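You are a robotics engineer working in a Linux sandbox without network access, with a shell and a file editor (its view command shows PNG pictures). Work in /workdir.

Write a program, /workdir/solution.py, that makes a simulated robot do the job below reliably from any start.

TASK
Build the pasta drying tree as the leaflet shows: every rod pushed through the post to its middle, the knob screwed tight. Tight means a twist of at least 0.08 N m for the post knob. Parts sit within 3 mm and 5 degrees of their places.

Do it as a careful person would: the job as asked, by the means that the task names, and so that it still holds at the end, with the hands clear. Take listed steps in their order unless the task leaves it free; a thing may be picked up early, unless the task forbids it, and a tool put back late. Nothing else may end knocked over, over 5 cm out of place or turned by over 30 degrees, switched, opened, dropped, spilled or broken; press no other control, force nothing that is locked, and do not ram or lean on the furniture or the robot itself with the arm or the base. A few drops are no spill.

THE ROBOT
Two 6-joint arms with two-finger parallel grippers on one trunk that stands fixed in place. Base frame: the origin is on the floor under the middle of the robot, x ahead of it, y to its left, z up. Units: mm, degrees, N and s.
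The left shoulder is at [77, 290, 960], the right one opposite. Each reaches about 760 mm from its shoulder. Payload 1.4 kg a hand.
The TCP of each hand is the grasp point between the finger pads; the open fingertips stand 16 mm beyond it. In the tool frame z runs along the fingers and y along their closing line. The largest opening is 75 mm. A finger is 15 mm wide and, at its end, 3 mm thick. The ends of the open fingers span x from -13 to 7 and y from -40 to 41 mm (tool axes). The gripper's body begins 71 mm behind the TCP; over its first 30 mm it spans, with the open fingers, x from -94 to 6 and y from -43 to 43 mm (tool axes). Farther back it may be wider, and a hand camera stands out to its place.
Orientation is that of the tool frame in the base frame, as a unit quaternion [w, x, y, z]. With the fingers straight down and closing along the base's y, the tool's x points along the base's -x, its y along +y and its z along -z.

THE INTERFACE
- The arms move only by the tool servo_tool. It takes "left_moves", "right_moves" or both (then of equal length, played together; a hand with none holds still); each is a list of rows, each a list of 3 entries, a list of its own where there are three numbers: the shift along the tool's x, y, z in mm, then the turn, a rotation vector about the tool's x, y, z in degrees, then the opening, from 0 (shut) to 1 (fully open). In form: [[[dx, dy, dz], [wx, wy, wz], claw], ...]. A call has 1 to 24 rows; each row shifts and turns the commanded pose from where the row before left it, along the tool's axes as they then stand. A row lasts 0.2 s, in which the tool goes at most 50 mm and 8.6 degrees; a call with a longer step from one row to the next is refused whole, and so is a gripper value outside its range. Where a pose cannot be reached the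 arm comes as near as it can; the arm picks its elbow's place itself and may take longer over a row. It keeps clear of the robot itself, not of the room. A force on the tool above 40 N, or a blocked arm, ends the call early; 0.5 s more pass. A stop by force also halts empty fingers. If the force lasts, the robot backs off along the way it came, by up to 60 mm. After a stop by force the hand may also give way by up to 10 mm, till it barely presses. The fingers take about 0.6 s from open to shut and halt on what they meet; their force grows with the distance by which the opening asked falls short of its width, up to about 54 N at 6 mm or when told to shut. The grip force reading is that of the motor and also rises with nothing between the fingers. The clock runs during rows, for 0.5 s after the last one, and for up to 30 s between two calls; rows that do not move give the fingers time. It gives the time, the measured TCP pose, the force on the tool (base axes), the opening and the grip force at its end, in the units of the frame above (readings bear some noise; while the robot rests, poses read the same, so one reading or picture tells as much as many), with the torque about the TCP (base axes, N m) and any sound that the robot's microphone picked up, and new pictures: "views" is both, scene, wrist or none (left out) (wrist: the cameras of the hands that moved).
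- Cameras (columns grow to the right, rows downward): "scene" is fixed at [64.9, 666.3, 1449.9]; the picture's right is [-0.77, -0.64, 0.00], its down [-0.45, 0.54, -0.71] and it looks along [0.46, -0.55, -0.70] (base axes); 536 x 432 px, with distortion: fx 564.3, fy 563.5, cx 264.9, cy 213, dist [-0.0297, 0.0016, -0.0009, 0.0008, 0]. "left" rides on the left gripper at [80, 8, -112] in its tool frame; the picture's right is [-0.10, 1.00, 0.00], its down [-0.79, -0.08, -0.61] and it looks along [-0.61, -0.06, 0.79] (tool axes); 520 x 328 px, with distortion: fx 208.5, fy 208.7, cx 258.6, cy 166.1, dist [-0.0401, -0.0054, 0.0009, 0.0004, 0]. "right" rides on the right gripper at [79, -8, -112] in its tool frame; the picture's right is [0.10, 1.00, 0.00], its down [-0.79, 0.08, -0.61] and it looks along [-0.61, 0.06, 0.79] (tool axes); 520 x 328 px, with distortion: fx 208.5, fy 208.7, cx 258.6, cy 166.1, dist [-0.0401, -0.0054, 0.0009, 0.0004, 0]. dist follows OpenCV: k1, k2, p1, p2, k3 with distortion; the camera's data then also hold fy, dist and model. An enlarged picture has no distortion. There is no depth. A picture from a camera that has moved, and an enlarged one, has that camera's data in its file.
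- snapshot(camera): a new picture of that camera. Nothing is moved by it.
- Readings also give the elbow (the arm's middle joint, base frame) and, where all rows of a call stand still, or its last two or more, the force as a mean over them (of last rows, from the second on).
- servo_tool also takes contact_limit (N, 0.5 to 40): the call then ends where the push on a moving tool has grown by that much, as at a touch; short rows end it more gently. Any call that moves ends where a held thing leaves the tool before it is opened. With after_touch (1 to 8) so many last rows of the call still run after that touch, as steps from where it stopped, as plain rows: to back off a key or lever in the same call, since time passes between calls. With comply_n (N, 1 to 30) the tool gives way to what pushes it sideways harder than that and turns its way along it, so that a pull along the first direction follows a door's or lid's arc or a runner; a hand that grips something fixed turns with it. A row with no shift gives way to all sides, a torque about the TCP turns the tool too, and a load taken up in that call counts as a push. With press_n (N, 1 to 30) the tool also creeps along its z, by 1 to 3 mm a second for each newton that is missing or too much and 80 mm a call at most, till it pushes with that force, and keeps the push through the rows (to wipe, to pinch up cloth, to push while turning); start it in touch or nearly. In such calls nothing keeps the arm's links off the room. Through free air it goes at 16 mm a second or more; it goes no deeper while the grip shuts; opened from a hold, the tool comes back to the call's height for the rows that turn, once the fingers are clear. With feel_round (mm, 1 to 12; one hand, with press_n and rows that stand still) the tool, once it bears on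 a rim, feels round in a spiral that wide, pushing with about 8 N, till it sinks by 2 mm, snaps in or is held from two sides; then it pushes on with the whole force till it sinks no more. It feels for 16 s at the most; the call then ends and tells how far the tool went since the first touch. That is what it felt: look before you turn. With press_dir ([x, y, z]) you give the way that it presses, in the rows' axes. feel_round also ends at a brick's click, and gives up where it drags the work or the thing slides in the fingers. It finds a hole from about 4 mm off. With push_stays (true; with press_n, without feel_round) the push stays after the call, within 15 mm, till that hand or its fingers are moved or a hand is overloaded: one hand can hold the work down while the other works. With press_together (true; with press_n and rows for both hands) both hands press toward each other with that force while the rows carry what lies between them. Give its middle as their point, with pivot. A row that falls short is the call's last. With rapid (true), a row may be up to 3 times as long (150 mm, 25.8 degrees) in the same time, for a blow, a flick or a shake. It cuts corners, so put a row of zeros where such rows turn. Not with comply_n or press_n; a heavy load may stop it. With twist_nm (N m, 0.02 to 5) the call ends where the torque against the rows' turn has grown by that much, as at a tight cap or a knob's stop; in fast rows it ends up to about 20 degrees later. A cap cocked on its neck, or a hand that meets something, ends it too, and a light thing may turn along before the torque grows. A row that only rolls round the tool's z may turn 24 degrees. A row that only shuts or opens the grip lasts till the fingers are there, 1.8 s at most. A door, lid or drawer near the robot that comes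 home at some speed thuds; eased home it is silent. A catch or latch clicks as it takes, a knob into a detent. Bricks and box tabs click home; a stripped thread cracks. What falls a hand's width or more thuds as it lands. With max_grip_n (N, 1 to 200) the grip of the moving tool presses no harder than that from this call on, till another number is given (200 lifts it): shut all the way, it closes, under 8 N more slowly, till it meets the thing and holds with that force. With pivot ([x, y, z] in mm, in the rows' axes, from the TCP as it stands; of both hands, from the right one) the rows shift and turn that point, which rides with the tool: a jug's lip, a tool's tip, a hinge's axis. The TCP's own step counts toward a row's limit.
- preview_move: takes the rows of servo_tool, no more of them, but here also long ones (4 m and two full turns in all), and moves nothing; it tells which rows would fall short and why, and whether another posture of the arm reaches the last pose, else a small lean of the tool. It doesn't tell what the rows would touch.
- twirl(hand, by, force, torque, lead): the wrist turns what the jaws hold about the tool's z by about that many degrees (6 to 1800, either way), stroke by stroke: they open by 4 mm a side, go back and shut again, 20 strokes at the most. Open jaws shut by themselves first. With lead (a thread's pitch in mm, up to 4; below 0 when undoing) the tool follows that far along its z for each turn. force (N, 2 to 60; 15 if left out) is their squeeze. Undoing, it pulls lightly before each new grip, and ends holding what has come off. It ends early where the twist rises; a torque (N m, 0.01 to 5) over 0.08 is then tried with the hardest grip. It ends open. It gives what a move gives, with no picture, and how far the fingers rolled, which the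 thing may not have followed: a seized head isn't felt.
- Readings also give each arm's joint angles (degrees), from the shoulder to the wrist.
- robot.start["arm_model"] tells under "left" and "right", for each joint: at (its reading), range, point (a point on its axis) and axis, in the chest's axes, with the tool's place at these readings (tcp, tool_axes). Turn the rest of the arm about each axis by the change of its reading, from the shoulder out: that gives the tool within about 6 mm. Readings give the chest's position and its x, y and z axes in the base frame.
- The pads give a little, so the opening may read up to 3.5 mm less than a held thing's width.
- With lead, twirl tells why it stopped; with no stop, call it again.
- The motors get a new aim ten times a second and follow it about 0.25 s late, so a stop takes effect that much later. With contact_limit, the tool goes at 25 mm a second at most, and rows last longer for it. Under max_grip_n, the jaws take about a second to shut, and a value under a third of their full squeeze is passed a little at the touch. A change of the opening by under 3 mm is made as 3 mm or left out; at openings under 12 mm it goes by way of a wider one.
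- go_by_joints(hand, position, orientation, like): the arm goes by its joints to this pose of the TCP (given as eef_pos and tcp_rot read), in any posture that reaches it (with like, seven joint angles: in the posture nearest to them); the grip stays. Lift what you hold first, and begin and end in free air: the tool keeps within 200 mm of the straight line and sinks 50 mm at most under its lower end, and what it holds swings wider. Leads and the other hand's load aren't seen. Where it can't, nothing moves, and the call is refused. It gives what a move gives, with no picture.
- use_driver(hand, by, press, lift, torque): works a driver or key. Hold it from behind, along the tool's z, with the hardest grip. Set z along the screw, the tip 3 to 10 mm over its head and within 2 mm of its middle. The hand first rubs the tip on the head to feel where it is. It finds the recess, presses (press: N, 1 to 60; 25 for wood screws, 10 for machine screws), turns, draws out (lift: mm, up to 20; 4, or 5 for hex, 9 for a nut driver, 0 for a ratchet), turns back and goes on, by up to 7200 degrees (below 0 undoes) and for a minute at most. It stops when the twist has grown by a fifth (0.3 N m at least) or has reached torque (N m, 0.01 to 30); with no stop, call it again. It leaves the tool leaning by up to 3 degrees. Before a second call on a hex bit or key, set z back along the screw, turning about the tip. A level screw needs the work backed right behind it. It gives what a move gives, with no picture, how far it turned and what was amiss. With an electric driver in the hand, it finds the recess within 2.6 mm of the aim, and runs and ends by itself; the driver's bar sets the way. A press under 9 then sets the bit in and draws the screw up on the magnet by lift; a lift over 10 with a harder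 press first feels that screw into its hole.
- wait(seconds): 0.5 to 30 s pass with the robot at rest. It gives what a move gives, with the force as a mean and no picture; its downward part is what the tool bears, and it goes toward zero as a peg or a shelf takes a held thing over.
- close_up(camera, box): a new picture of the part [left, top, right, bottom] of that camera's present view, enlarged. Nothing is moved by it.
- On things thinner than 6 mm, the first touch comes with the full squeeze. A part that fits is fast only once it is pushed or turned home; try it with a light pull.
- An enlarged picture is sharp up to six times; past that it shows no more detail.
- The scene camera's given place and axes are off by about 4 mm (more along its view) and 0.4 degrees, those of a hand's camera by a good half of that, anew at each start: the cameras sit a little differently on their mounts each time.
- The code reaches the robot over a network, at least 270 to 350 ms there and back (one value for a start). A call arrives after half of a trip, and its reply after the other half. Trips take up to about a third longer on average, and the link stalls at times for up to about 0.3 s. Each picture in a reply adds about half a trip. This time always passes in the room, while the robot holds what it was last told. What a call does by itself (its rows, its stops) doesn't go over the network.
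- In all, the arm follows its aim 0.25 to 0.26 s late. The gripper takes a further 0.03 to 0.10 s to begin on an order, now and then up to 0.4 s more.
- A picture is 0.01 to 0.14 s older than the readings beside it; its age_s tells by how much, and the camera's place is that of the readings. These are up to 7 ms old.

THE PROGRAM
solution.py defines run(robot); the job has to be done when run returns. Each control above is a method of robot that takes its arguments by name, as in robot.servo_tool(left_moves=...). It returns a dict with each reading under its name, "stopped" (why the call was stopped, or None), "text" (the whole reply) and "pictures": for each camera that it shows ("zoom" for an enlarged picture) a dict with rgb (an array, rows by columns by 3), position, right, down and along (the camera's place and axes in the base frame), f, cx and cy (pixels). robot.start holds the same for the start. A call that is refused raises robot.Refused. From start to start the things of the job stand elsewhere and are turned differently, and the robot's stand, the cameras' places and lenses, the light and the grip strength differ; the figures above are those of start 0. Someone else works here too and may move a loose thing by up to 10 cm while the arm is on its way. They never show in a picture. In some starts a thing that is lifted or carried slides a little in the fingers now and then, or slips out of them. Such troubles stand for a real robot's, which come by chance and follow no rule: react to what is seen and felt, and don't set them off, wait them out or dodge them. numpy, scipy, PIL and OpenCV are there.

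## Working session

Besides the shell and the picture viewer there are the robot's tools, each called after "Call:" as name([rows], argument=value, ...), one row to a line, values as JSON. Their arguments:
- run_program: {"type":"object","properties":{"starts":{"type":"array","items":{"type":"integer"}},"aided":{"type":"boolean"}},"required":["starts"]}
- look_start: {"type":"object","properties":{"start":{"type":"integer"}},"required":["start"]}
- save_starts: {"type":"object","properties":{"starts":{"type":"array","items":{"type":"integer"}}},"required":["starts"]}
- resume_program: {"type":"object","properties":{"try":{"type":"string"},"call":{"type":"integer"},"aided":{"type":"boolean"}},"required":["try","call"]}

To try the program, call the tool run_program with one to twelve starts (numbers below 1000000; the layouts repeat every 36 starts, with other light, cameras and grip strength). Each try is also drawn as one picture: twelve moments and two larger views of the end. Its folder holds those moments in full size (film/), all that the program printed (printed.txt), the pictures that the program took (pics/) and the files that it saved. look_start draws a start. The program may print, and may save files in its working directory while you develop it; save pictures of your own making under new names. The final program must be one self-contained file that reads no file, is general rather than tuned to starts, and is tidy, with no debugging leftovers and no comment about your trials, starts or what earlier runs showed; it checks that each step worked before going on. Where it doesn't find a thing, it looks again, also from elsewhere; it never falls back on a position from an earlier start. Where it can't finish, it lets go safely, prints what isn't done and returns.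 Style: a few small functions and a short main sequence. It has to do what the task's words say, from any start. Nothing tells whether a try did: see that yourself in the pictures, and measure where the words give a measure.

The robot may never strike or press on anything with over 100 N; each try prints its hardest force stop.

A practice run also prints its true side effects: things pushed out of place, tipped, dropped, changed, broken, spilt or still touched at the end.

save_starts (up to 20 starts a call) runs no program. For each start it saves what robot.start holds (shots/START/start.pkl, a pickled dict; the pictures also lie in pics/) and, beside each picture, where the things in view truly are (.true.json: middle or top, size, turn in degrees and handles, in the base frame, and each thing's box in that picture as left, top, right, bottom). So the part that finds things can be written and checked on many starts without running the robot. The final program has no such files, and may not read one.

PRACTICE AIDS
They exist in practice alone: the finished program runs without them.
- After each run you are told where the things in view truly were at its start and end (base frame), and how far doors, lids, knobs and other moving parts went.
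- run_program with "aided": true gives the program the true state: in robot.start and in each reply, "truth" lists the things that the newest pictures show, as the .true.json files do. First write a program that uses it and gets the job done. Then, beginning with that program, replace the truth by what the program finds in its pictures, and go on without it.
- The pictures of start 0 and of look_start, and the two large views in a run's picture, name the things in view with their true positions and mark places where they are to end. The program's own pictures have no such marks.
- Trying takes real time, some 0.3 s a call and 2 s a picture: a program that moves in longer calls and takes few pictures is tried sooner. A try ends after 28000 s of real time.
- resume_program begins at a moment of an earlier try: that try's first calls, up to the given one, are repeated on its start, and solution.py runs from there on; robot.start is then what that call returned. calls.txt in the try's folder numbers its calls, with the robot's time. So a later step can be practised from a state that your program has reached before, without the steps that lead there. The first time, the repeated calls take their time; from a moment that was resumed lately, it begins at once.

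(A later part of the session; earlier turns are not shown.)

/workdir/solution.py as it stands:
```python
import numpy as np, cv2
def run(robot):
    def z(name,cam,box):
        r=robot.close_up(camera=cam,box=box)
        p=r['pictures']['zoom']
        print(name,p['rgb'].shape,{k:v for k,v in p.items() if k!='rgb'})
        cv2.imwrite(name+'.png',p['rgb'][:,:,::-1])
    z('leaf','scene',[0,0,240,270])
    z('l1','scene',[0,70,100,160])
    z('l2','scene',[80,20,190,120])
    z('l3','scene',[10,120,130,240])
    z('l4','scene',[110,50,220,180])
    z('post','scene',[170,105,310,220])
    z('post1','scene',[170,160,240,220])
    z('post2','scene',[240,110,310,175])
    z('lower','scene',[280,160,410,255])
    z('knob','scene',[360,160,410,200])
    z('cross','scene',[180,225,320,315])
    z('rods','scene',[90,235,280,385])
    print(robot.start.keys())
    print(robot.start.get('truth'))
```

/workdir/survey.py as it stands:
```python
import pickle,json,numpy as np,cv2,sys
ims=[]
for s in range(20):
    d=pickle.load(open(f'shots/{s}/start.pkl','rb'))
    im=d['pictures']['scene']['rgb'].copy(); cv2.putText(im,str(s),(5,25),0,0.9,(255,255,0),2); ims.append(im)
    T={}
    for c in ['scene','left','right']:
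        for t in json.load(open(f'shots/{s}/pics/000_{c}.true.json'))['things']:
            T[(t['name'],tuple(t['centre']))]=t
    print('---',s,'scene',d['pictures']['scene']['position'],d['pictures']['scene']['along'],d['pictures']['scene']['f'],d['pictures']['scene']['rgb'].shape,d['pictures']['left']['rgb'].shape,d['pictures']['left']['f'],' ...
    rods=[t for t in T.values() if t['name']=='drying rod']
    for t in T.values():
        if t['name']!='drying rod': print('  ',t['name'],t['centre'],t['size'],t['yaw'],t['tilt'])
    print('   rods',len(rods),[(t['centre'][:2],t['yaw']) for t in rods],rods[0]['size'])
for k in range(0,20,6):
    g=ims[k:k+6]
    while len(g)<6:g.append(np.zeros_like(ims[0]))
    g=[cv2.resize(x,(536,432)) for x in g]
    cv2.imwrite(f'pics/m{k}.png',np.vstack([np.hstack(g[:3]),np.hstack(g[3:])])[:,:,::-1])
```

```bash
cd /workdir; ls runs/003_start0 runs/003_start0/*/ ; cat runs/003_start0/calls.txt; cd runs/003_start0; python3 -c "
import cv2,numpy as np
def g(n):
    im=cv2.imread(n+'.png'); o=np.zeros((540,540,3),np.uint8); o[:im.shape[0],:im.shape[1]]=im[:540,:540]; return o
cv2.imwrite('../../pics/a.png',np.vstack([np.hstack([g('leaf'),g('l1'),g('l2')]),np.hstack([g('l3'),g('l4'),g('rods')])]))
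cv2.imwrite('../../pics/b.png',np.vstack([np.hstack([g('post'),g('post1'),g('post2')]),np.hstack([g('lower'),g('knob'),g('cross')])]))
"
```

```text
runs/003_start0:
calls.txt
cross.png
film
film.png
knob.png
l1.png
l2.png
l3.png
l4.png
leaf.png
lower.png
pics
post.png
post1.png
post2.png
printed.txt
rods.png
solution.py

runs/003_start0/film/:
00_0s.png
01_0s.png
02_0s.png
03_5s.png
04_5s.png
05_5s.png
06_5s.png
07_5s.png
08_5s.png
09_7s.png
10_7s.png
11_7s.png

runs/003_start0/pics/:
000_left.json
000_left.png
000_right.json
000_right.png
000_scene.json
000_scene.png
001_zoom.json
001_zoom.png
002_zoom.json
002_zoom.png
003_zoom.json
003_zoom.png
004_zoom.json
004_zoom.png
005_zoom.json
005_zoom.png
006_zoom.json
006_zoom.png
007_zoom.json
007_zoom.png
008_zoom.json
008_zoom.png
009_zoom.json
009_zoom.png
010_zoom.json
010_zoom.png
012_zoom.json
012_zoom.png
013_zoom.json
013_zoom.png
1 0.2 s close_up
2 0.7 s close_up
3 1.2 s close_up
4 1.8 s close_up
5 2.5 s close_up
6 3.0 s close_up
7 3.5 s close_up
8 4.1 s close_up
9 4.7 s close_up
10 5.3 s close_up
11 5.9 s close_up
12 6.4 s close_up
```

View /workdir/pics/a.png

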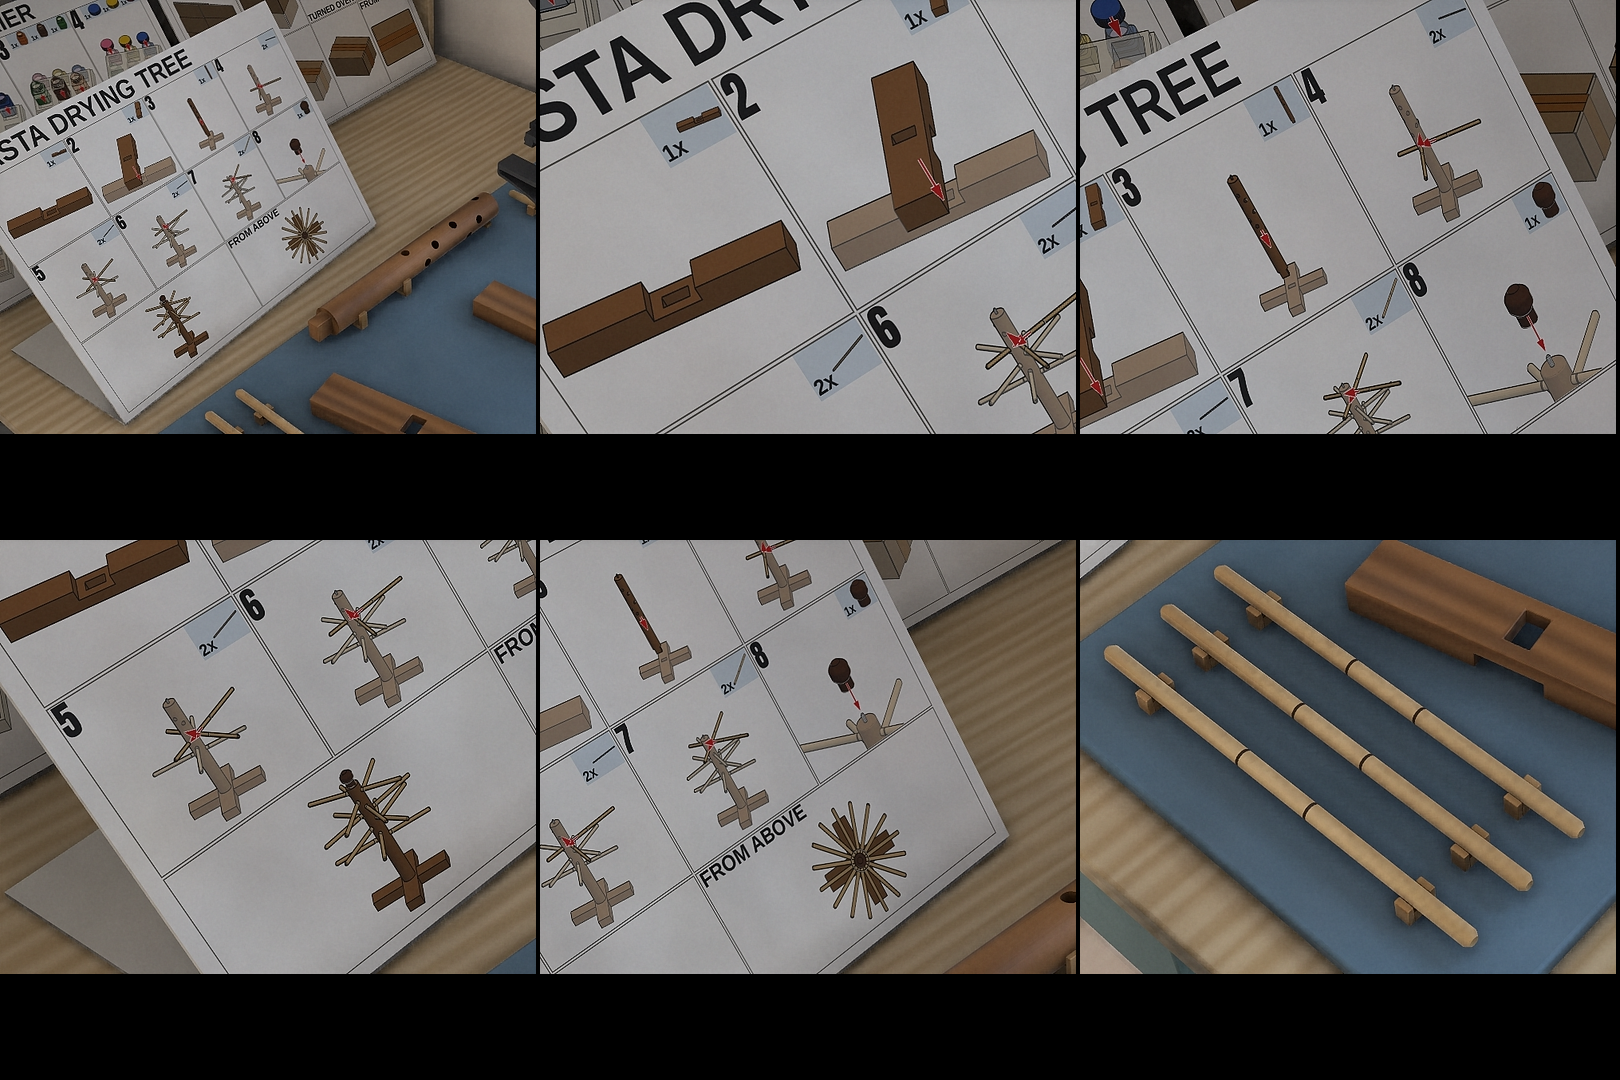

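View /workdir/pics/b.png

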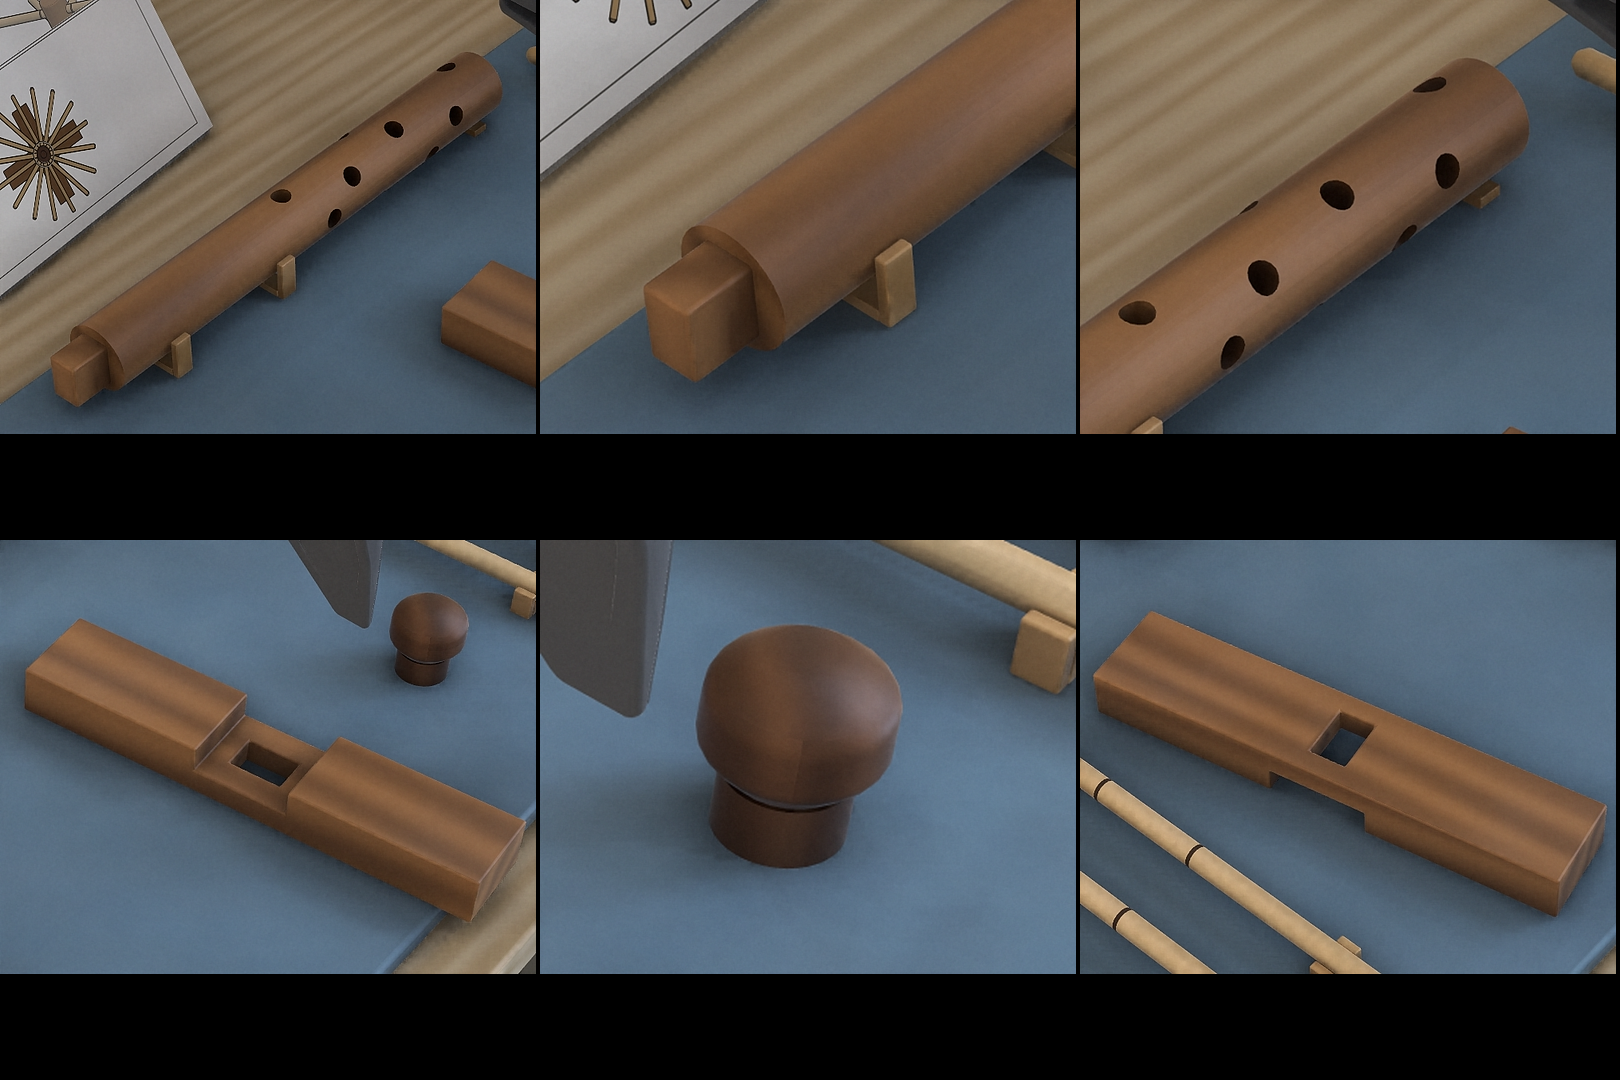

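```bash
mkdir -p /workdir/dev; cd /workdir; cat > dev/base0.py <<'E'
import numpy as np, cv2, pickle, time, os
from scipy.spatial.transform import Rotation as Rot
LOG=[]
def q2R(q): return Rot.from_quat([q[1],q[2],q[3],q[0]]).as_matrix()
def R2q(R):
    q=Rot.from_matrix(R).as_quat(); return [float(q[3]),*map(float,q[:3])]
def rv(v): return Rot.from_rotvec(np.radians(v)).as_matrix()
DOWN=np.diag([-1.,1,-1])
class B:
    def __init__(s,robot):
        s.r=robot; s.last=robot.start; LOG.append(('start',{},robot.start,time.time()))
        s.cmd={h:s.pose(h) for h in('left','right')}; s.grip={'left':1.,'right':1.}
    def call(s,name,**k):
        r=getattr(s.r,name)(**k); LOG.append((name,k,r,time.time()))
        if 'left_eef_pos' in r: s.last=r
        return r
    def pose(s,h): return np.array(s.last[h+'_eef_pos'],float),q2R(s.last[h+'_tcp_rot'])
    def rows(s,h,p,R,step=30,turn=6,grip=None):
        p0,R0=s.cmd[h]; g=s.grip[h] if grip is None else grip
        w=Rot.from_matrix(R0.T@R).as_rotvec(degrees=True); d=np.array(p)-p0
        n=max(1,int(np.ceil(max(np.linalg.norm(d)/step,np.linalg.norm(w)/turn))))
        out=[]
        for i in range(n):
            Ri=R0@rv(w*i/n); out.append([(Ri.T@d/n).tolist(),(w/n).tolist(),g])
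        s.cmd[h]=(np.array(p,float),R); s.grip[h]=g
        return out
    def go(s,h,p,R=None,step=30,turn=6,grip=None,still=0,**k):
        R=s.cmd[h][1] if R is None else R
        rows=s.rows(h,p,R,step,turn,grip); rows+=[[[0,0,0],[0,0,0],s.grip[h]]]*still
        while rows:
            r=s.call('servo_tool',**{h+'_moves':rows[:24]},**k); rows=rows[24:]
        pm,Rm=s.pose(h)
        print(len(LOG)-1,h,'cmd',np.round(p,1),'err',np.round(pm-p,1),'rot',np.round(Rot.from_matrix(Rm@R.T).as_rotvec(degrees=True),2),'F',r[h+'_wrist_force'],'q',r[h+'_joint angles'],r['stopped'])
        return r
def save(): pickle.dump(LOG,open('log.pkl','wb'))
E
cat dev/base0.py > solution.py; cat >> solution.py <<'E'
def run(robot):
    print(os.getcwd(), os.listdir('.'), os.path.exists('/workdir/survey.py'))
    b=B(robot)
    try:
        r=b.go('left',[420,150,930],DOWN,views='wrist'); print(r['text'])
        for d in ([0,0,0],[1,0,0],[1,0,0],[1,0,0],[1,0,0],[2,0,0],[2,0,0],[2,0,0],[-2,0,0],[-2,0,0],[-2,0,0],[-2,0,0],[-2,0,0],[0,2,0],[0,2,0],[0,2,0],[0,2,0],[0,-2,0],[0,-2,0],[0,-2,0],[0,-2,0],[0,0,2],[0,0,2],[0,0,2],[0,0,2],[0,0,2],[0,0,2],[0,0,2],[0,0,2],[0,0,-2],[0,0,-2],[0,0,-2],[0,0,-2],[0,0,-2],[0,0,-2],[0,0,-2],[0,0,-2]):
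            b.go('left',b.cmd['left'][0]+d)
        r=b.call('preview_move',left_moves=[[[-500,0,0],[0,0,0],1]]); print(r['text'], r.keys())
        b.go('left',[450,241,850],DOWN,views='wrist')
        b.go('left',[400,350,900],DOWN,views='wrist')
        b.go('right',[400,-60,950],DOWN,views='wrist')
        b.go('right',[411,28,850],DOWN,views='wrist')
        b.go('right',[560,-20,860],DOWN,views='wrist')
        b.go('right',[580,-140,860],DOWN,views='wrist')
        b.go('right',[400,-230,860],DOWN,views='wrist')
        r=b.call('snapshot',camera='scene'); print(r['text'],r.keys())
        r=b.call('close_up',camera='right',box=[200,100,320,200]); print(r['text'],r.keys())
    finally: save()
E
```

```text
(no output)
```

Call:
run_program(starts=[0], aided=true)

```text
start 0: the program ran to its end; ended at 58 s after 48 calls; force stops 0; side effects: none; picture: runs/004_start0/film.png
truly, at the start (base frame, mm): lower foot middle [411.0, 28.0, 764.0], turned 4.0 degrees; cross foot middle [450.0, 241.0, 764.0], turned 10.0 degrees; drilled post middle [622.0, 46.0, 774.0], turned -138.0 degrees; drying rod middle [488.0, 398.0, 765.0], turned -1.0 degrees; drying rod middle [487.0, 358.0, 765.0], turned -1.0 degrees; drying rod middle [487.0, 318.0, 765.0], turned -1.0 degrees; drying rod middle [482.0, -152.0, 765.0], turned -1.0 degrees; drying rod middle [481.0, -192.0, 765.0], turned -1.0 degrees; drying rod middle [481.0, -232.0, 765.0], turned -1.0 degrees; drying rod middle [480.0, -272.0, 765.0], turned -1.0 degrees; drying rod middle [480.0, -312.0, 765.0], turned -1.0 degrees; post knob middle [397.0, -80.0, 771.0], turned 164.0 degrees; dowel board middle [484.0, 43.0, 757.0], turned -91.0 degrees
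truly, at the end (base frame, mm): lower foot middle [411.0, 28.0, 764.0], turned 4.0 degrees; cross foot middle [450.0, 241.0, 764.0], turned 10.0 degrees; drilled post middle [622.0, 46.0, 774.0], turned -138.0 degrees; drying rod middle [488.0, 398.0, 765.0], turned -1.0 degrees; drying rod middle [487.0, 358.0, 765.0], turned -1.0 degrees; drying rod middle [487.0, 318.0, 765.0], turned -1.0 degrees; drying rod middle [482.0, -152.0, 765.0], turned -1.0 degrees; drying rod middle [481.0, -192.0, 765.0], turned -1.0 degrees; drying rod middle [481.0, -232.0, 765.0], turned -1.0 degrees; drying rod middle [480.0, -272.0, 765.0], turned -1.0 degrees; drying rod middle [480.0, -312.0, 765.0], turned -1.0 degrees; post knob middle [397.0, -80.0, 771.0], turned 164.0 degrees; dowel board middle [484.0, 43.0, 757.0], turned -91.0 degrees; drying tree leaflet middle [810.0, 208.0, 873.0], turned -86.0 degrees
[20.1, 37.1, 0.0, 64.0, 79.1, 89.9, 20.0] None
32 left cmd [420. 150. 942.] err [ 0.6  1.2 -0.4] rot [-0.11  0.11 -0.23] F [2.8, -1.4, 1.0] q [20.2, 37.1, 0.0, 64.0, 78.9, 89.9, 20.0] None
33 left cmd [420. 150. 940.] err [0.4 1.1 0.5] rot [-0.11  0.11 -0.23] F [4.8, -1.3, 1.9] q [20.2, 37.1, 0.0, 64.4, 78.6, 89.9, 20.0] None
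34 left cmd [420. 150. 938.] err [1.1 0.9 1.1] rot [-0.11  0.   -0.23] F [2.3, -1.2, -0.3] q [20.2, 37.1, 0.0, 64.6, 78.2, 89.9, 20.0] None
35 left cmd [420. 150. 936.] err [0.3 1.1 0.9] rot [-0.11  0.23 -0.23] F [3.1, -1.2, 0.1] q [20.2, 37.1, 0.0, 65.2, 77.8, 89.9, 20.0] None
36 left cmd [420. 150. 934.] err [-0.1  1.3  0. ] rot [ 0.    0.34 -0.23] F [1.5, -0.1, 0.5] q [20.2, 37.1, 0.0, 65.9, 77.3, 89.9, 20.0] None
37 left cmd [420. 150. 932.] err [-0.1  1.5  0. ] rot [ 0.    0.34 -0.11] F [3.3, -0.3, 1.3] q [20.1, 37.1, 0.0, 66.3, 76.9, 89.9, 20.0] None
38 left cmd [420. 150. 930.] err [0.2 1.1 0. ] rot [-0.11  0.23 -0.23] F [0.1, 0.0, 0.7] q [20.2, 37.1, 0.0, 66.7, 76.4, 89.9, 20.0] None
left hand would fall short: row 1 (row 1: joint 4 at its end (1 is at the shoulder); short by 449.0 mm and 0.0 degrees; no clear posture reaches the last pose from here) dict_keys(['stopped', 'text', 'left hand would fall short', 'truth', 'pictures'])
40 left cmd [450 241 850] err [ 1.9 -1.6  7. ] rot [-0.11 -0.92  0.23] F [1.0, -0.8, 0.9] q [7.9, 40.6, 0.0, 77.5, 61.0, 90.0, 8.1] None
41 left cmd [400 350 900] err [ 2.3  0.4 -3.3] rot [ 0.23 -0.11  0.11] F [2.0, -0.6, -0.4] q [-7.3, 27.8, 0.0, 88.9, 63.2, 90.2, -7.3] None
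42 right cmd [400 -60 950] err [-1.3 -1.7  3.9] rot [ 0.   -0.57 -0.34] F [-5.6, -3.3, -2.6] q [32.0, 43.1, 0.0, 51.2, 85.3, 90.3, 32.3] None
43 right cmd [411  28 850] err [ 2.2 -3.7  4.7] rot [ 0.   -0.46  0.23] F [-5.5, -4.3, -0.6] q [39.3, 65.7, 0.0, 31.9, 82.0, 90.2, 39.1] None
44 right cmd [560 -20 860] err [-136.8   44.2   -4.6] rot [ 0.34 -0.69  0.  ] F [-3.0, -2.3, 0.7] q [38.6, 72.2, 0.0, 18.8, 88.2, 90.2, 38.7] None
45 right cmd [ 580 -140  860] err [-137.7   42.4  -15.9] rot [-0.8   0.69 -0.34] F [6.2, 3.2, -0.5] q [25.5, 51.6, 0.0, 61.4, 68.0, 90.4, 25.9] None
46 right cmd [ 400 -230  860] err [-136.5   42.8  -10.7] rot [-0.57  0.23 -0.23] F [2.7, 1.6, 0.0] q [24.7, 8.4, 0.0, 126.8, 45.2, 90.4, 24.9] None
taken dict_keys(['stopped', 'text', 'taken', 'truth', 'pictures'])
3.25 times; it has an f, cx and cy of its own dict_keys(['stopped', 'text', '3.25 times; it has an f, cx and cy of its own', 'truth', 'pictures'])
```

```bash
cd /workdir; cat runs/004_start0/printed.txt | cut -c1-260
```

```text
/workdir/runs/004_start0 ['.link', 'solution.py', 'printed.txt', 'pics'] True
1 left cmd [420 150 930] err [-5.  -0.8  2.5] rot [-0.11  0.23  0.11] F [-3.6, -0.2, 0.2] q [20.6, 36.0, 0.0, 68.0, 76.2, 89.8, 20.8] None
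t: 1.7
left_eef_pos: [415.0, 149.2, 932.5]
left_tcp_rot: [-0.002, -0.001, 1.0, -0.001]
left_wrist_force: [-3.6, -0.2, 0.2]
left_moment: [-0.02, 0.06, 0.01]
left_width: 74.9
left_grip_force: 0.0
left_joint angles: [20.6, 36.0, 0.0, 68.0, 76.2, 89.8, 20.8]
left_elbow: [223.8, 238.0, 1174.0]
right_eef_pos: [252.3, -108.7, 1019.6]
right_tcp_rot: [0.004, -0.003, 1.0, -0.002]
right_wrist_force: [0.3, 0.4, -1.0]
right_moment: [0.02, -0.02, 0.01]
right_width: 74.9
right_grip_force: 0.1
right_joint angles: [39.3, 7.4, 0.0, 87.6, 84.8, 90.5, 39.0]
right_elbow: [102.0, -265.8, 1221.8]
left joints allow a turn about the tool's z of: [140.0, -100.0]
chest position: [-0.0, -0.1, 960.2]
chest axes: [[1.0, 0.0, 0.0], [0.0, 1.0, 0.0], [0.0, 0.0, 1.0]]
2 left cmd [420. 150. 930.] err [-4.9 -0.8  2.6] rot [-0.11  0.23  0.23] F [-2.7, 1.2, -1.1] q [20.6, 36.0, 0.0, 68.0, 76.2, 89.8, 20.8] None
3 left cmd [421. 150. 930.] err [-4.9 -1.1  2.3] rot [-0.11  0.23  0.23] F [-3.2, 0.5, -1.2] q [20.6, 36.2, 0.0, 67.8, 76.2, 89.8, 20.8] None
4 left cmd [422. 150. 930.] err [-4.3 -0.9  2.8] rot [-0.23  0.    0.11] F [-4.0, 1.3, -1.3] q [20.5, 36.4, 0.0, 67.3, 76.2, 89.8, 20.7] None
5 left cmd [423. 150. 930.] err [-2.8 -1.6  2.2] rot [-0.23 -0.23  0.23] F [-3.1, 1.2, -1.4] q [20.5, 36.8, 0.0, 66.7, 76.3, 89.8, 20.7] None
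6 left cmd [424. 150. 930.] err [-2.8 -1.7  1.5] rot [-0.23 -0.23  0.11] F [-5.3, 2.1, -1.3] q [20.5, 37.1, 0.0, 66.4, 76.3, 89.9, 20.6] None
7 left cmd [426. 150. 930.] err [-2.4 -2.1  1.8] rot [-0.34 -0.34  0.23] F [-3.2, -0.2, -0.1] q [20.4, 37.5, 0.0, 65.6, 76.4, 89.9, 20.6] None
8 left cmd [428. 150. 930.] err [-1.9 -1.9  1.5] rot [-0.34 -0.46  0.23] F [-3.2, 1.0, -1.7] q [20.3, 38.1, 0.0, 64.6, 76.7, 89.9, 20.4] None
9 left cmd [430. 150. 930.] err [-2.  -1.7  2. ] rot [-0.34 -0.46  0.23] F [-3.5, 0.9, -0.8] q [20.2, 38.5, 0.0, 63.9, 77.0, 89.9, 20.3] None
10 left cmd [428. 150. 930.] err [ 0.2 -1.9  2.1] rot [-0.46 -0.57  0.23] F [0.1, -0.2, 0.1] q [20.2, 38.5, 0.0, 63.9, 76.9, 89.9, 20.3] None
11 left cmd [426. 150. 930.] err [ 1.9 -1.9  1.9] rot [-0.46 -0.57  0.23] F [1.2, -0.7, 0.4] q [20.2, 38.5, 0.0, 64.0, 76.9, 89.9, 20.3] None
12 left cmd [424. 150. 930.] err [ 1.1 -1.  -0.9] rot [-0.11  0.11  0.11] F [3.5, -2.2, 0.0] q [20.2, 38.4, 0.0, 64.8, 76.9, 89.9, 20.3] None
13 left cmd [422. 150. 930.] err [ 0.8 -0.8 -3.7] rot [0.11 0.57 0.11] F [3.4, -1.5, 0.5] q [20.3, 38.4, 0.0, 65.5, 76.7, 89.9, 20.3] None
14 left cmd [420. 150. 930.] err [ 0.3 -0.3 -4. ] rot [0.23 0.8  0.  ] F [3.2, -1.7, 0.1] q [20.3, 38.0, 0.0, 66.3, 76.5, 89.9, 20.4] None
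15 left cmd [420. 152. 930.] err [-0.6 -0.8 -4.4] rot [0.23 0.8  0.11] F [3.3, -1.5, 1.6] q [20.2, 37.6, 0.0, 67.0, 76.2, 89.9, 20.3] None
16 left cmd [420. 154. 930.] err [-1.1 -1.7 -4.6] rot [0.23 0.92 0.11] F [2.9, -1.0, 1.8] q [20.0, 37.4, 0.0, 67.4, 76.0, 89.9, 20.1] None
17 left cmd [420. 156. 930.] err [-1.2 -1.6 -4.7] rot [0.11 0.8  0.11] F [5.0, -2.5, 0.1] q [19.8, 37.2, 0.0, 67.8, 75.8, 89.9, 19.9] None
18 left cmd [420. 158. 930.] err [-0.7 -2.1 -4.6] rot [0.23 0.8  0.11] F [3.4, -1.1, 0.7] q [19.6, 37.2, 0.0, 67.8, 75.8, 89.9, 19.7] None
19 left cmd [420. 156. 930.] err [-1.  -0.6 -4.6] rot [0.23 0.8  0.11] F [3.3, 0.0, -0.6] q [19.7, 37.1, 0.0, 67.8, 75.8, 89.9, 19.7] None
20 left cmd [420. 154. 930.] err [-1.6  0.1 -4.6] rot [ 0.23  0.92 -0.11] F [-1.4, 0.9, -1.1] q [19.9, 37.2, 0.0, 67.8, 75.9, 89.9, 19.8] None
21 left cmd [420. 152. 930.] err [-1.5  2.  -4.5] rot [ 0.23  0.8  -0.11] F [-0.1, 0.1, -1.1] q [19.9, 37.2, 0.0, 67.8, 75.9, 89.9, 19.8] None
22 left cmd [420. 150. 930.] err [-1.9  3.2 -4.6] rot [ 0.23  0.8  -0.11] F [-1.7, 0.5, -0.4] q [20.0, 37.2, 0.0, 67.8, 75.9, 89.9, 20.0] None
23 left cmd [420. 150. 932.] err [-0.5  2.5 -4.1] rot [ 0.    0.46 -0.11] F [-2.5, -0.3, -0.9] q [20.0, 37.2, 0.0, 67.2, 76.1, 89.9, 19.9] None
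24 left cmd [420. 150. 934.] err [-0.8  2.6 -4.7] rot [ 0.    0.46 -0.11] F [-2.1, 0.7, -1.2] q [20.0, 37.2, 0.0, 66.9, 76.5, 89.9, 19.9] None
25 left cmd [420. 150. 936.] err [-0.7  2.3 -5.1] rot [ 0.11  0.57 -0.11] F [-1.0, 0.5, -1.1] q [20.1, 37.1, 0.0, 66.5, 76.9, 89.9, 20.0] None
26 left cmd [420. 150. 938.] err [-0.5  2.  -4.3] rot [ 0.    0.34 -0.11] F [-2.1, 0.5, -0.3] q [20.1, 37.1, 0.0, 65.9, 77.4, 89.9, 20.0] None
27 left cmd [420. 150. 940.] err [-1.1  2.  -4.5] rot [ 0.    0.46 -0.11] F [-1.5, 0.7, -1.3] q [20.1, 37.1, 0.0, 65.5, 77.9, 89.9, 20.0] None
28 left cmd [420. 150. 942.] err [-1.1  1.9 -4.2] rot [ 0.    0.46 -0.11] F [-1.9, 0.6, -0.7] q [20.1, 37.1, 0.0, 65.0, 78.3, 89.9, 20.0] None
29 left cmd [420. 150. 944.] err [-0.7  1.8 -3.9] rot [ 0.    0.46 -0.11] F [-1.6, 0.3, -1.6] q [20.1, 37.1, 0.0, 64.5, 78.8, 89.9, 20.0] None
30 left cmd [420. 150. 946.] err [-0.8  1.8 -3.8] rot [ 0.    0.34 -0.11] F [-2.1, 1.1, -1.0] q [20.1, 37.1, 0.0, 64.0, 79.2, 89.9, 20.0] None
31 left cmd [420. 150. 944.] err [-0.4  1.5 -2. ] rot [ 0.    0.34 -0.23] F [0.0, -0.2, -0.3] q [20.1, 37.1, 0.0, 64.0, 79.1, 89.9, 20.0] None
32 left cmd [420. 150. 942.] err [ 0.6  1.2 -0.4] rot [-0.11  0.11 -0.23] F [2.8, -1.4, 1.0] q [20.2, 37.1, 0.0, 64.0, 78.9, 89.9, 20.0] None
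33 left cmd [420. 150. 940.] err [0.4 1.1 0.5] rot [-0.11  0.11 -0.23] F [4.8, -1.3, 1.9] q [20.2, 37.1, 0.0, 64.4, 78.6, 89.9, 20.0] None
34 left cmd [420. 150. 938.] err [1.1 0.9 1.1] rot [-0.11  0.   -0.23] F [2.3, -1.2, -0.3] q [20.2, 37.1, 0.0, 64.6, 78.2, 89.9, 20.0] None
35 left cmd [420. 150. 936.] err [0.3 1.1 0.9] rot [-0.11  0.23 -0.23] F [3.1, -1.2, 0.1] q [20.2, 37.1, 0.0, 65.2, 77.8, 89.9, 20.0] None
36 left cmd [420. 150. 934.] err [-0.1  1.3  0. ] rot [ 0.    0.34 -0.23] F [1.5, -0.1, 0.5] q [20.2, 37.1, 0.0, 65.9, 77.3, 89.9, 20.0] None
37 left cmd [420. 150. 932.] err [-0.1  1.5  0. ] rot [ 0.    0.34 -0.11] F [3.3, -0.3, 1.3] q [20.1, 37.1, 0.0, 66.3, 76.9, 89.9, 20.0] None
38 left cmd [420. 150. 930.] err [0.2 1.1 0. ] rot [-0.11  0.23 -0.23] F [0.1, 0.0, 0.7] q [20.2, 37.1, 0.0, 66.7, 76.4, 89.9, 20.0] None
left hand would fall short: row 1 (row 1: joint 4 at its end (1 is at the shoulder); short by 449.0 mm and 0.0 degrees; no clear posture reaches the last pose from here) dict_keys(['stopped', 'text', 'left hand would fall short', 'truth', 'pictures'])
40 left cmd [450 241 850] err [ 1.9 -1.6  7. ] rot [-0.11 -0.92  0.23] F [1.0, -0.8, 0.9] q [7.9, 40.6, 0.0, 77.5, 61.0, 90.0, 8.1] None
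41 left cmd [400 350 900] err [ 2.3  0.4 -3.3] rot [ 0.23 -0.11  0.11] F [2.0, -0.6, -0.4] q [-7.3, 27.8, 0.0, 88.9, 63.2, 90.2, -7.3] None
42 right cmd [400 -60 950] err [-1.3 -1.7  3.9] rot [ 0.   -0.57 -0.34] F [-5.6, -3.3, -2.6] q [32.0, 43.1, 0.0, 51.2, 85.3, 90.3, 32.3] None
43 right cmd [411  28 850] err [ 2.2 -3.7  4.7] rot [ 0.   -0.46  0.23] F [-5.5, -4.3, -0.6] q [39.3, 65.7, 0.0, 31.9, 82.0, 90.2, 39.1] None
44 right cmd [560 -20 860] err [-136.8   44.2   -4.6] rot [ 0.34 -0.69  0.  ] F [-3.0, -2.3, 0.7] q [38.6, 72.2, 0.0, 18.8, 88.2, 90.2, 38.7] None
45 right cmd [ 580 -140  860] err [-137.7   42.4  -15.9] rot [-0.8   0.69 -0.34] F [6.2, 3.2, -0.5] q [25.5, 51.6, 0.0, 61.4, 68.0, 90.4, 25.9] None
46 right cmd [ 400 -230  860] err [-136.5   42.8  -10.7] rot [-0.57  0.23 -0.23] F [2.7, 1.6, 0.0] q [24.7, 8.4, 0.0, 126.8, 45.2, 90.4, 24.9] None
taken dict_keys(['stopped', 'text', 'taken', 'truth', 'pictures'])
3.25 times; it has an f, cx and cy of its own dict_keys(['stopped', 'text', '3.25 times; it has an f, cx and cy of its own', 'truth', 'pictures'])
```

```bash
cd /workdir; cat > dev/util.py <<'E'
import numpy as np, cv2, pickle
def load(run):
    import glob
    d=glob.glob(f'/workdir/runs/{run:03d}_*')[0]
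    return pickle.load(open(d+'/log.pkl','rb'))
def mont(ims,name,cols=3,labels=None,size=None):
    h=max(i.shape[0] for i in ims); w=max(i.shape[1] for i in ims)
    out=np.zeros((h*((len(ims)+cols-1)//cols),w*cols,3),np.uint8)
    for k,im in enumerate(ims):
        im=np.ascontiguousarray(im).copy()
        if labels: cv2.putText(im,str(labels[k]),(4,18),0,0.6,(255,255,0),2)
        out[k//cols*h:k//cols*h+im.shape[0],k%cols*w:k%cols*w+im.shape[1]]=im
    if size: out=cv2.resize(out,None,fx=size,fy=size,interpolation=cv2.INTER_AREA)
    cv2.imwrite('/workdir/pics/'+name+'.png',out[:,:,::-1])
def pics(L):
    return [(i,c,p) for i,(n,k,r,t) in enumerate(L) for c,p in r.get('pictures',{}).items()]
E
cd dev; python3 -c "
from util import *
L=load(4); P=pics(L)[3:]
print([(i,c,p['rgb'].shape) for i,c,p in P])
print(L[44][2]['text'][:400]); print(L[44][2].keys())
print([round(L[i][3]-L[i-1][3],2) for i in range(1,len(L))])
P=[p for p in P if p[1]!='scene']
mont([p['rgb'] for i,c,p in P],'a',3,[i for i,c,p in P])
"
```

```text
[(1, 'left', (328, 520, 3)), (40, 'left', (328, 520, 3)), (41, 'left', (328, 520, 3)), (42, 'right', (328, 520, 3)), (43, 'right', (328, 520, 3)), (44, 'right', (328, 520, 3)), (45, 'right', (328, 520, 3)), (46, 'right', (328, 520, 3)), (47, 'scene', (432, 536, 3)), (48, 'zoom', (327, 520, 3))]
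t: 52.6
left_eef_pos: [402.1, 350.6, 896.6]
left_tcp_rot: [0.001, -0.001, 1.0, 0.002]
left_wrist_force: [2.3, -0.8, -0.7]
left_moment: [0.05, 0.01, 0.03]
left_width: 74.9
left_grip_force: 0.0
left_joint angles: [-7.4, 27.8, 0.0, 88.9, 63.2, 90.3, -7.2]
left_elbow: [201.9, 318.0, 1193.9]
right_eef_pos: [423.2, 24.2, 855.4]
right_tcp_rot: [0.006, 0.0, 1.0, 0.003]
right_wrist_force: [-3.0, -2.3, 0.7]
dict_keys(['stopped', 'text', 't', 'left_eef_pos', 'left_tcp_rot', 'left_wrist_force', 'left_moment', 'left_width', 'left_grip_force', 'left_joint angles', 'left_elbow', 'right_eef_pos', 'right_tcp_rot', 'right_wrist_force', 'right_moment', 'right_width', 'right_grip_force', 'right_joint angles', 'right_elbow', 'right hand out of reach, approached as far as the arm can', "right joints allow a turn about the tool's z of", 'chest position', 'chest axes', 'truth', 'pictures'])
[0.99, 0.42, 0.36, 0.39, 0.63, 0.34, 0.37, 0.4, 0.4, 0.79, 0.5, 0.44, 0.46, 0.46, 0.72, 0.4, 0.4, 0.4, 0.41, 0.76, 0.39, 0.37, 0.38, 0.38, 0.77, 0.34, 0.35, 0.33, 0.34, 0.94, 0.44, 0.41, 0.47, 0.4, 0.78, 0.36, 0.32, 0.36, 0.2, 1.53, 1.48, 1.3, 1.32, 1.41, 1.4, 1.26, 1.09, 0.75]
```

View /workdir/pics/a.png

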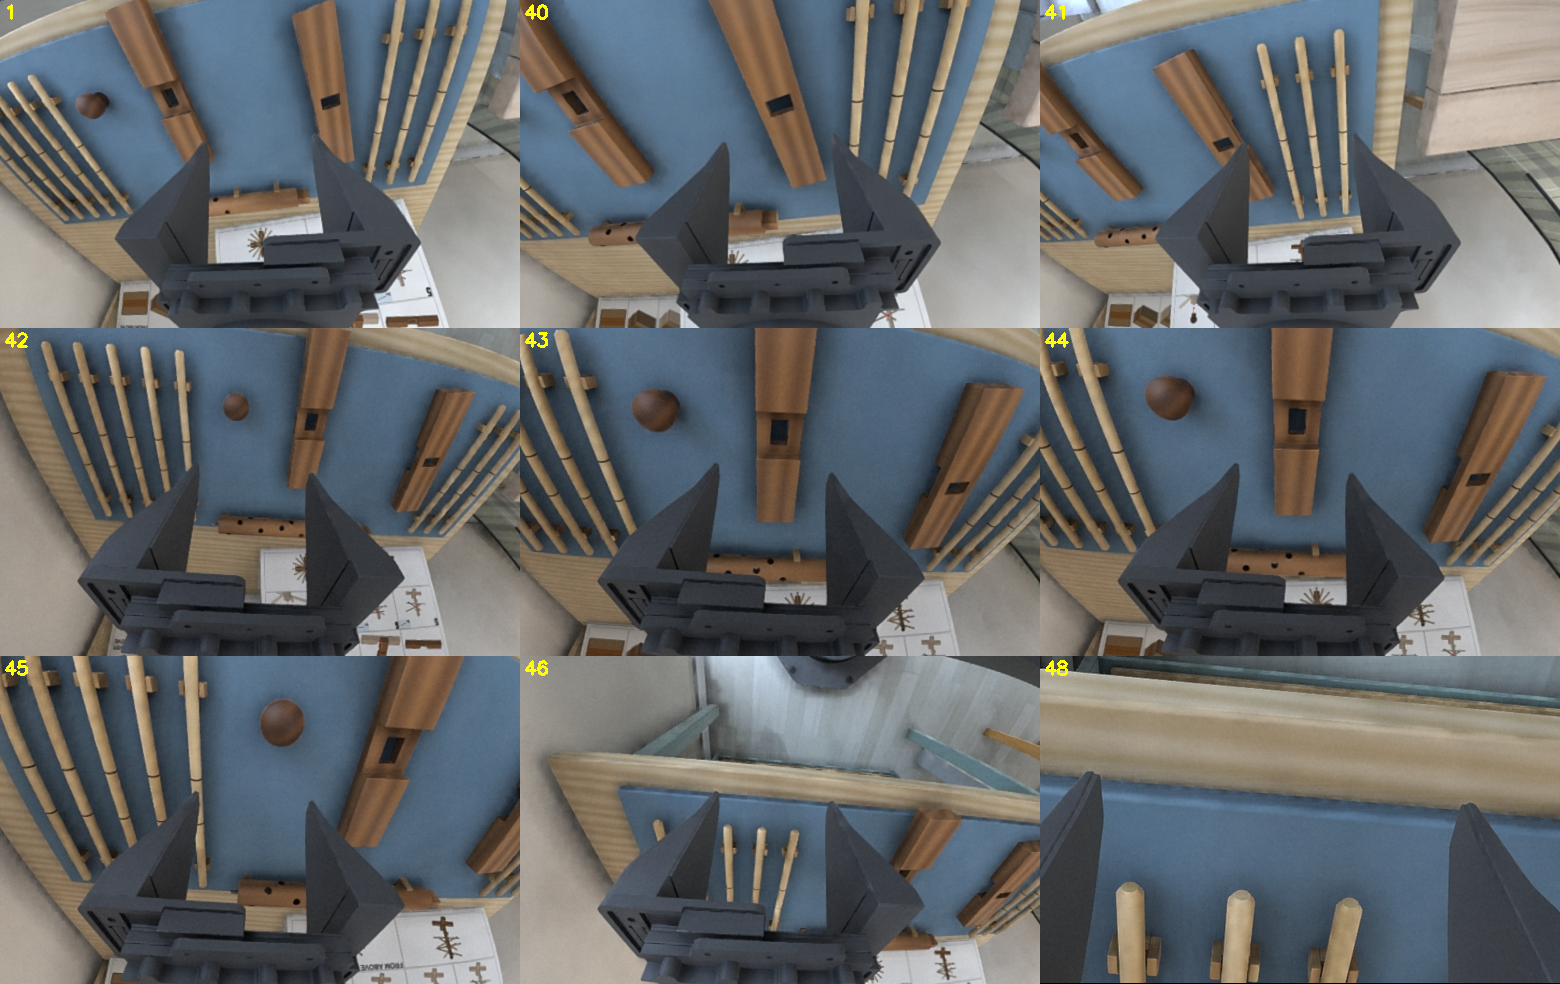

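```bash
cd /workdir; ls dev runs; cat > dev/kin.py <<'E'
import numpy as np, pickle
from scipy.spatial.transform import Rotation as Rot
from scipy.optimize import least_squares
def rv(v): return Rot.from_rotvec(np.radians(v)).as_matrix()
def q2R(q): return Rot.from_quat([q[1],q[2],q[3],q[0]]).as_matrix()
J=[0,1,3,4,5,6]
class Kin:
    def __init__(s,start,h):
        m=start['arm_model'][h]; c=np.array(start['chest position'])
        s.at=np.array(m['at'])[J]; s.pt=np.array(m['point'])[J]+c; s.ax=np.array(m['axis'])[J]
        s.ax/=np.linalg.norm(s.ax,axis=1)[:,None]
        s.rng=np.array(m['range'])[J]; s.tcp=np.array(m['tcp'])+c; s.R=Rot.from_matrix(np.array(m['tool_axes']).T).as_matrix()
    def fk(s,q,full=False):
        R=np.eye(3); t=np.zeros(3); pts=[]; axs=[]
        for i in range(6):
            pts.append(R@s.pt[i]+t); axs.append(R@s.ax[i])
            Ri=rv(s.ax[i]*(q[i]-s.at[i])); t=R@(s.pt[i]-Ri@s.pt[i])+t; R=R@Ri
        if full: return R@s.tcp+t,R@s.R,np.array(pts),np.array(axs)
        return R@s.tcp+t,R@s.R
    def ik(s,p,R,q0=None,it=40):
        q=s.at.copy() if q0 is None else np.array(q0,float)
        for _ in range(it):
            pp,RR,pts,axs=s.fk(q,True)
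            e=np.r_[p-pp,200*Rot.from_matrix(R@RR.T).as_rotvec()]
            if np.linalg.norm(e)<.05: break
            Jm=np.vstack([np.cross(axs,pp-pts).T,200*axs.T])
            dq=np.degrees(np.linalg.solve(Jm.T@Jm+100*np.eye(6),Jm.T@e))
            q=np.clip(q+dq*min(1,25/np.abs(dq).max()),s.rng[:,0],s.rng[:,1])
        return q,np.linalg.norm(e)
E
cd dev; python3 -c "
from util import *; from kin import *
np.set_printoptions(precision=2,suppress=True,linewidth=150)
L=load(4); st=L[0][2]
for h in ('left','right'):
    K=Kin(st,h)
    for i in [0,1,40,41,42,43,44,45,46]:
        r=L[i][2]; p,R=K.fk(np.array(r[h+'_joint angles'])[J])
        print(h,i,p-r[h+'_eef_pos'],Rot.from_matrix(R@q2R(r[h+'_tcp_rot']).T).as_rotvec(degrees=True))
    p,R,pts,axs=K.fk([0,0,90,0,90,0],True); print(p,R,pts,axs)
for i,c,p in pics(L):
    if c in('left','right'):
        r=L[i][2]; R=q2R(r[c+'_tcp_rot']); print(i,c,R.T@(p['position']-r[c+'_eef_pos']),R.T@p['right'],R.T@p['along'],p['age_s'])
"

```

```text
dev:
base0.py
util.py

runs:
002_start1
003_start0
004_start0
left 0 [-0.25 -0.09  0.25] [-0.06  0.02  0.02]
left 1 [ 0.13 -0.02  0.12] [0.   0.02 0.09]
left 40 [-0.1  -0.04  0.22] [-0.01  0.02 -0.02]
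left 41 [-0.16 -0.36  0.2 ] [-0.01  0.04 -0.11]
left 42 [ 0.22 -0.2   0.24] [ 0.1  -0.05 -0.01]
left 43 [-0.18  0.25  0.31] [0.09 0.05 0.09]
left 44 [-0.08  0.25  0.31] [0.09 0.05 0.09]
left 45 [-0.46 -0.11 -0.05] [-0.03  0.14  0.09]
left 46 [-0.36 -0.21 -0.05] [-0.03  0.14  0.09]
[ 565.26  299.99 1240.18] [[ 0. -0.  1.]
 [-0.  1.  0.]
 [-1. -0.  0.]] [[  60.    299.9   919.3 ]
 [  79.95  299.88  960.2 ]
 [  80.    299.94 1224.26]
 [ 325.02  299.91 1284.18]
 [ 398.98  299.92 1323.67]
 [ 434.32  299.94 1284.19]] [[ 0.  0. -1.]
 [-0.  1.  0.]
 [-0.  1. -0.]
 [-0.  1. -0.]
 [-0. -0.  1.]
 [-1. -0. -0.]]
right 0 [-0.11  0.12  0.2 ] [ 0.05  0.05 -0.05]
right 1 [-0.02 -0.1   0.15] [-0.03 -0.02 -0.05]
right 40 [-0.02 -0.1   0.15] [-0.03 -0.02 -0.05]
right 41 [ 0.08 -0.2   0.15] [-0.03 -0.02 -0.05]
right 42 [ 0.13  0.02 -0.15] [-0.04  0.07  0.04]
right 43 [ 0.23 -0.03  0.6 ] [ 0.1   0.02 -0.04]
right 44 [0.15 0.2  0.38] [ 0.   -0.07 -0.11]
right 45 [-0.06 -0.18 -0.11] [ 0.01  0.03 -0.06]
right 46 [ 0.21 -0.08  0.34] [ 0.05 -0.04  0.02]
[ 565.36 -300.13 1240.21] [[ 0.  0.  1.]
 [-0.  1. -0.]
 [-1. -0.  0.]] [[  60.   -300.1   919.3 ]
 [  80.04 -300.1   960.2 ]
 [  80.01 -300.13 1224.19]
 [ 325.   -300.11 1284.24]
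 [ 399.04 -300.15 1323.77]
 [ 434.3  -300.17 1284.23]] [[ 0.  0.  1.]
 [ 0.  1.  0.]
 [ 0.  1.  0.]
 [ 0.  1.  0.]
 [ 0. -0. -1.]
 [ 1. -0.  0.]]
0 right [  79.55   -7.97 -112.31] [ 0.1  1.  -0. ] [-0.61  0.06  0.79] 0.018
0 left [  79.29    8.12 -112.05] [-0.1  1.   0. ] [-0.61 -0.06  0.79] 0.042
1 left [  79.23    8.03 -112.4 ] [-0.1  1.  -0. ] [-0.61 -0.06  0.79] 0.042
40 left [  79.18    8.2  -112.1 ] [-0.1  1.   0. ] [-0.61 -0.06  0.79] 0.023
41 left [  79.16    8.01 -112.23] [-0.1  1.  -0. ] [-0.61 -0.06  0.79] 0.049
42 right [  79.44   -7.88 -112.  ] [0.1 1.  0. ] [-0.61  0.06  0.79] 0.041
43 right [  79.54   -7.88 -112.04] [ 0.1  1.  -0. ] [-0.61  0.06  0.79] 0.033
44 right [  79.56   -7.63 -112.01] [0.1 1.  0. ] [-0.61  0.06  0.79] 0.016
45 right [  79.81   -7.75 -112.26] [0.1 1.  0. ] [-0.61  0.06  0.79] 0.016
46 right [  79.42   -8.04 -112.01] [0.1 1.  0. ] [-0.61  0.06  0.79] 0.025
```

```bash
cd /workdir; cat dev/base0.py > solution.py; cat >> solution.py <<'E'
def proj(p,P):
    d=np.array(P,float)-p['position']; x=d@p['right']/(d@p['along']); y=d@p['down']/(d@p['along'])
    k=1+p['dist'][0]*(x*x+y*y); return np.array([p['f']*x*k+p['cx'],p['f']*y*k+p['cy']])
def run(robot):
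    b=B(robot)
    def zoom(cam,p,P,z):
        u,v=proj(p,P); H,W=p['rgb'].shape[:2]; w,h=W/z/2,H/z/2
        u=np.clip(u,w,W-w); v=np.clip(v,h,H-h)
        b.call('close_up',camera=cam,box=[u-w,v-h,u+w,v+h])
    def ori(az,pitch,roll=0): return rv([0,0,az])@rv([0,pitch-90,0])@DOWN@rv([0,0,roll])
    try:
        sc=robot.start['pictures']['scene']
        b.go('right',[200,-330,1000],DOWN)
        for P in ([622,190,774],[622,0,774],[622,-70,774],[622,-110,774],[411,28,770],[450,241,770],[397,-80,771],[487,358,765],[385,358,765],[590,358,765]): zoom('scene',sc,P,6)
        b.go('left',[230,330,1000],DOWN)
        b.call('snapshot',camera='scene')
        # right hand looks at the post's top end
        for p,R,P in (([540,-190,830],ori(50,55),[622,-110,774]),([560,-60,850],ori(20,55),[622,-50,774]),([570,-120,880],ori(20,60,90),[622,-50,774]),([350,-110,830],ori(30,55),[397,-80,771])):
            b.go('right',[p[0],p[1],900],R); r=b.go('right',p,R,views='wrist',still=3); pic=r['pictures']['right']
            zoom('right',pic,P,2.5); zoom('right',pic,P,5)
            b.go('right',[p[0],p[1],900],R)
        b.go('right',[200,-330,1000],DOWN)
        rng=np.random.default_rng(0)
        for h,s in (('left',1),('right',-1)):
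            for k in range(22):
                R=ori(rng.uniform(-60,30)*s,rng.uniform(45,90),rng.uniform(-60,60)); 
                p=np.array([rng.uniform(330,440),s*rng.uniform(20,280),rng.uniform(880,980)])
                old=b.cmd[h]; rows=b.rows(h,p,R,1000,1000); b.cmd[h]=old
                r=b.call('preview_move',**{h+'_moves':rows})
                if 'short' in r['text']: continue
                b.go(h,p,R,views='wrist',still=3)
            b.go(h,[230,s*330,1000],DOWN)
    finally: save()
E
sed -i 's/^        print(len(LOG)-1/        log(len(LOG)-1/' solution.py dev/base0.py; sed -i "s/^LOG=\[\]/LOG=[]\ndef log(*a): print(*a,file=open('log.txt','a'))/" solution.py dev/base0.py
```

```text
(no output)
```

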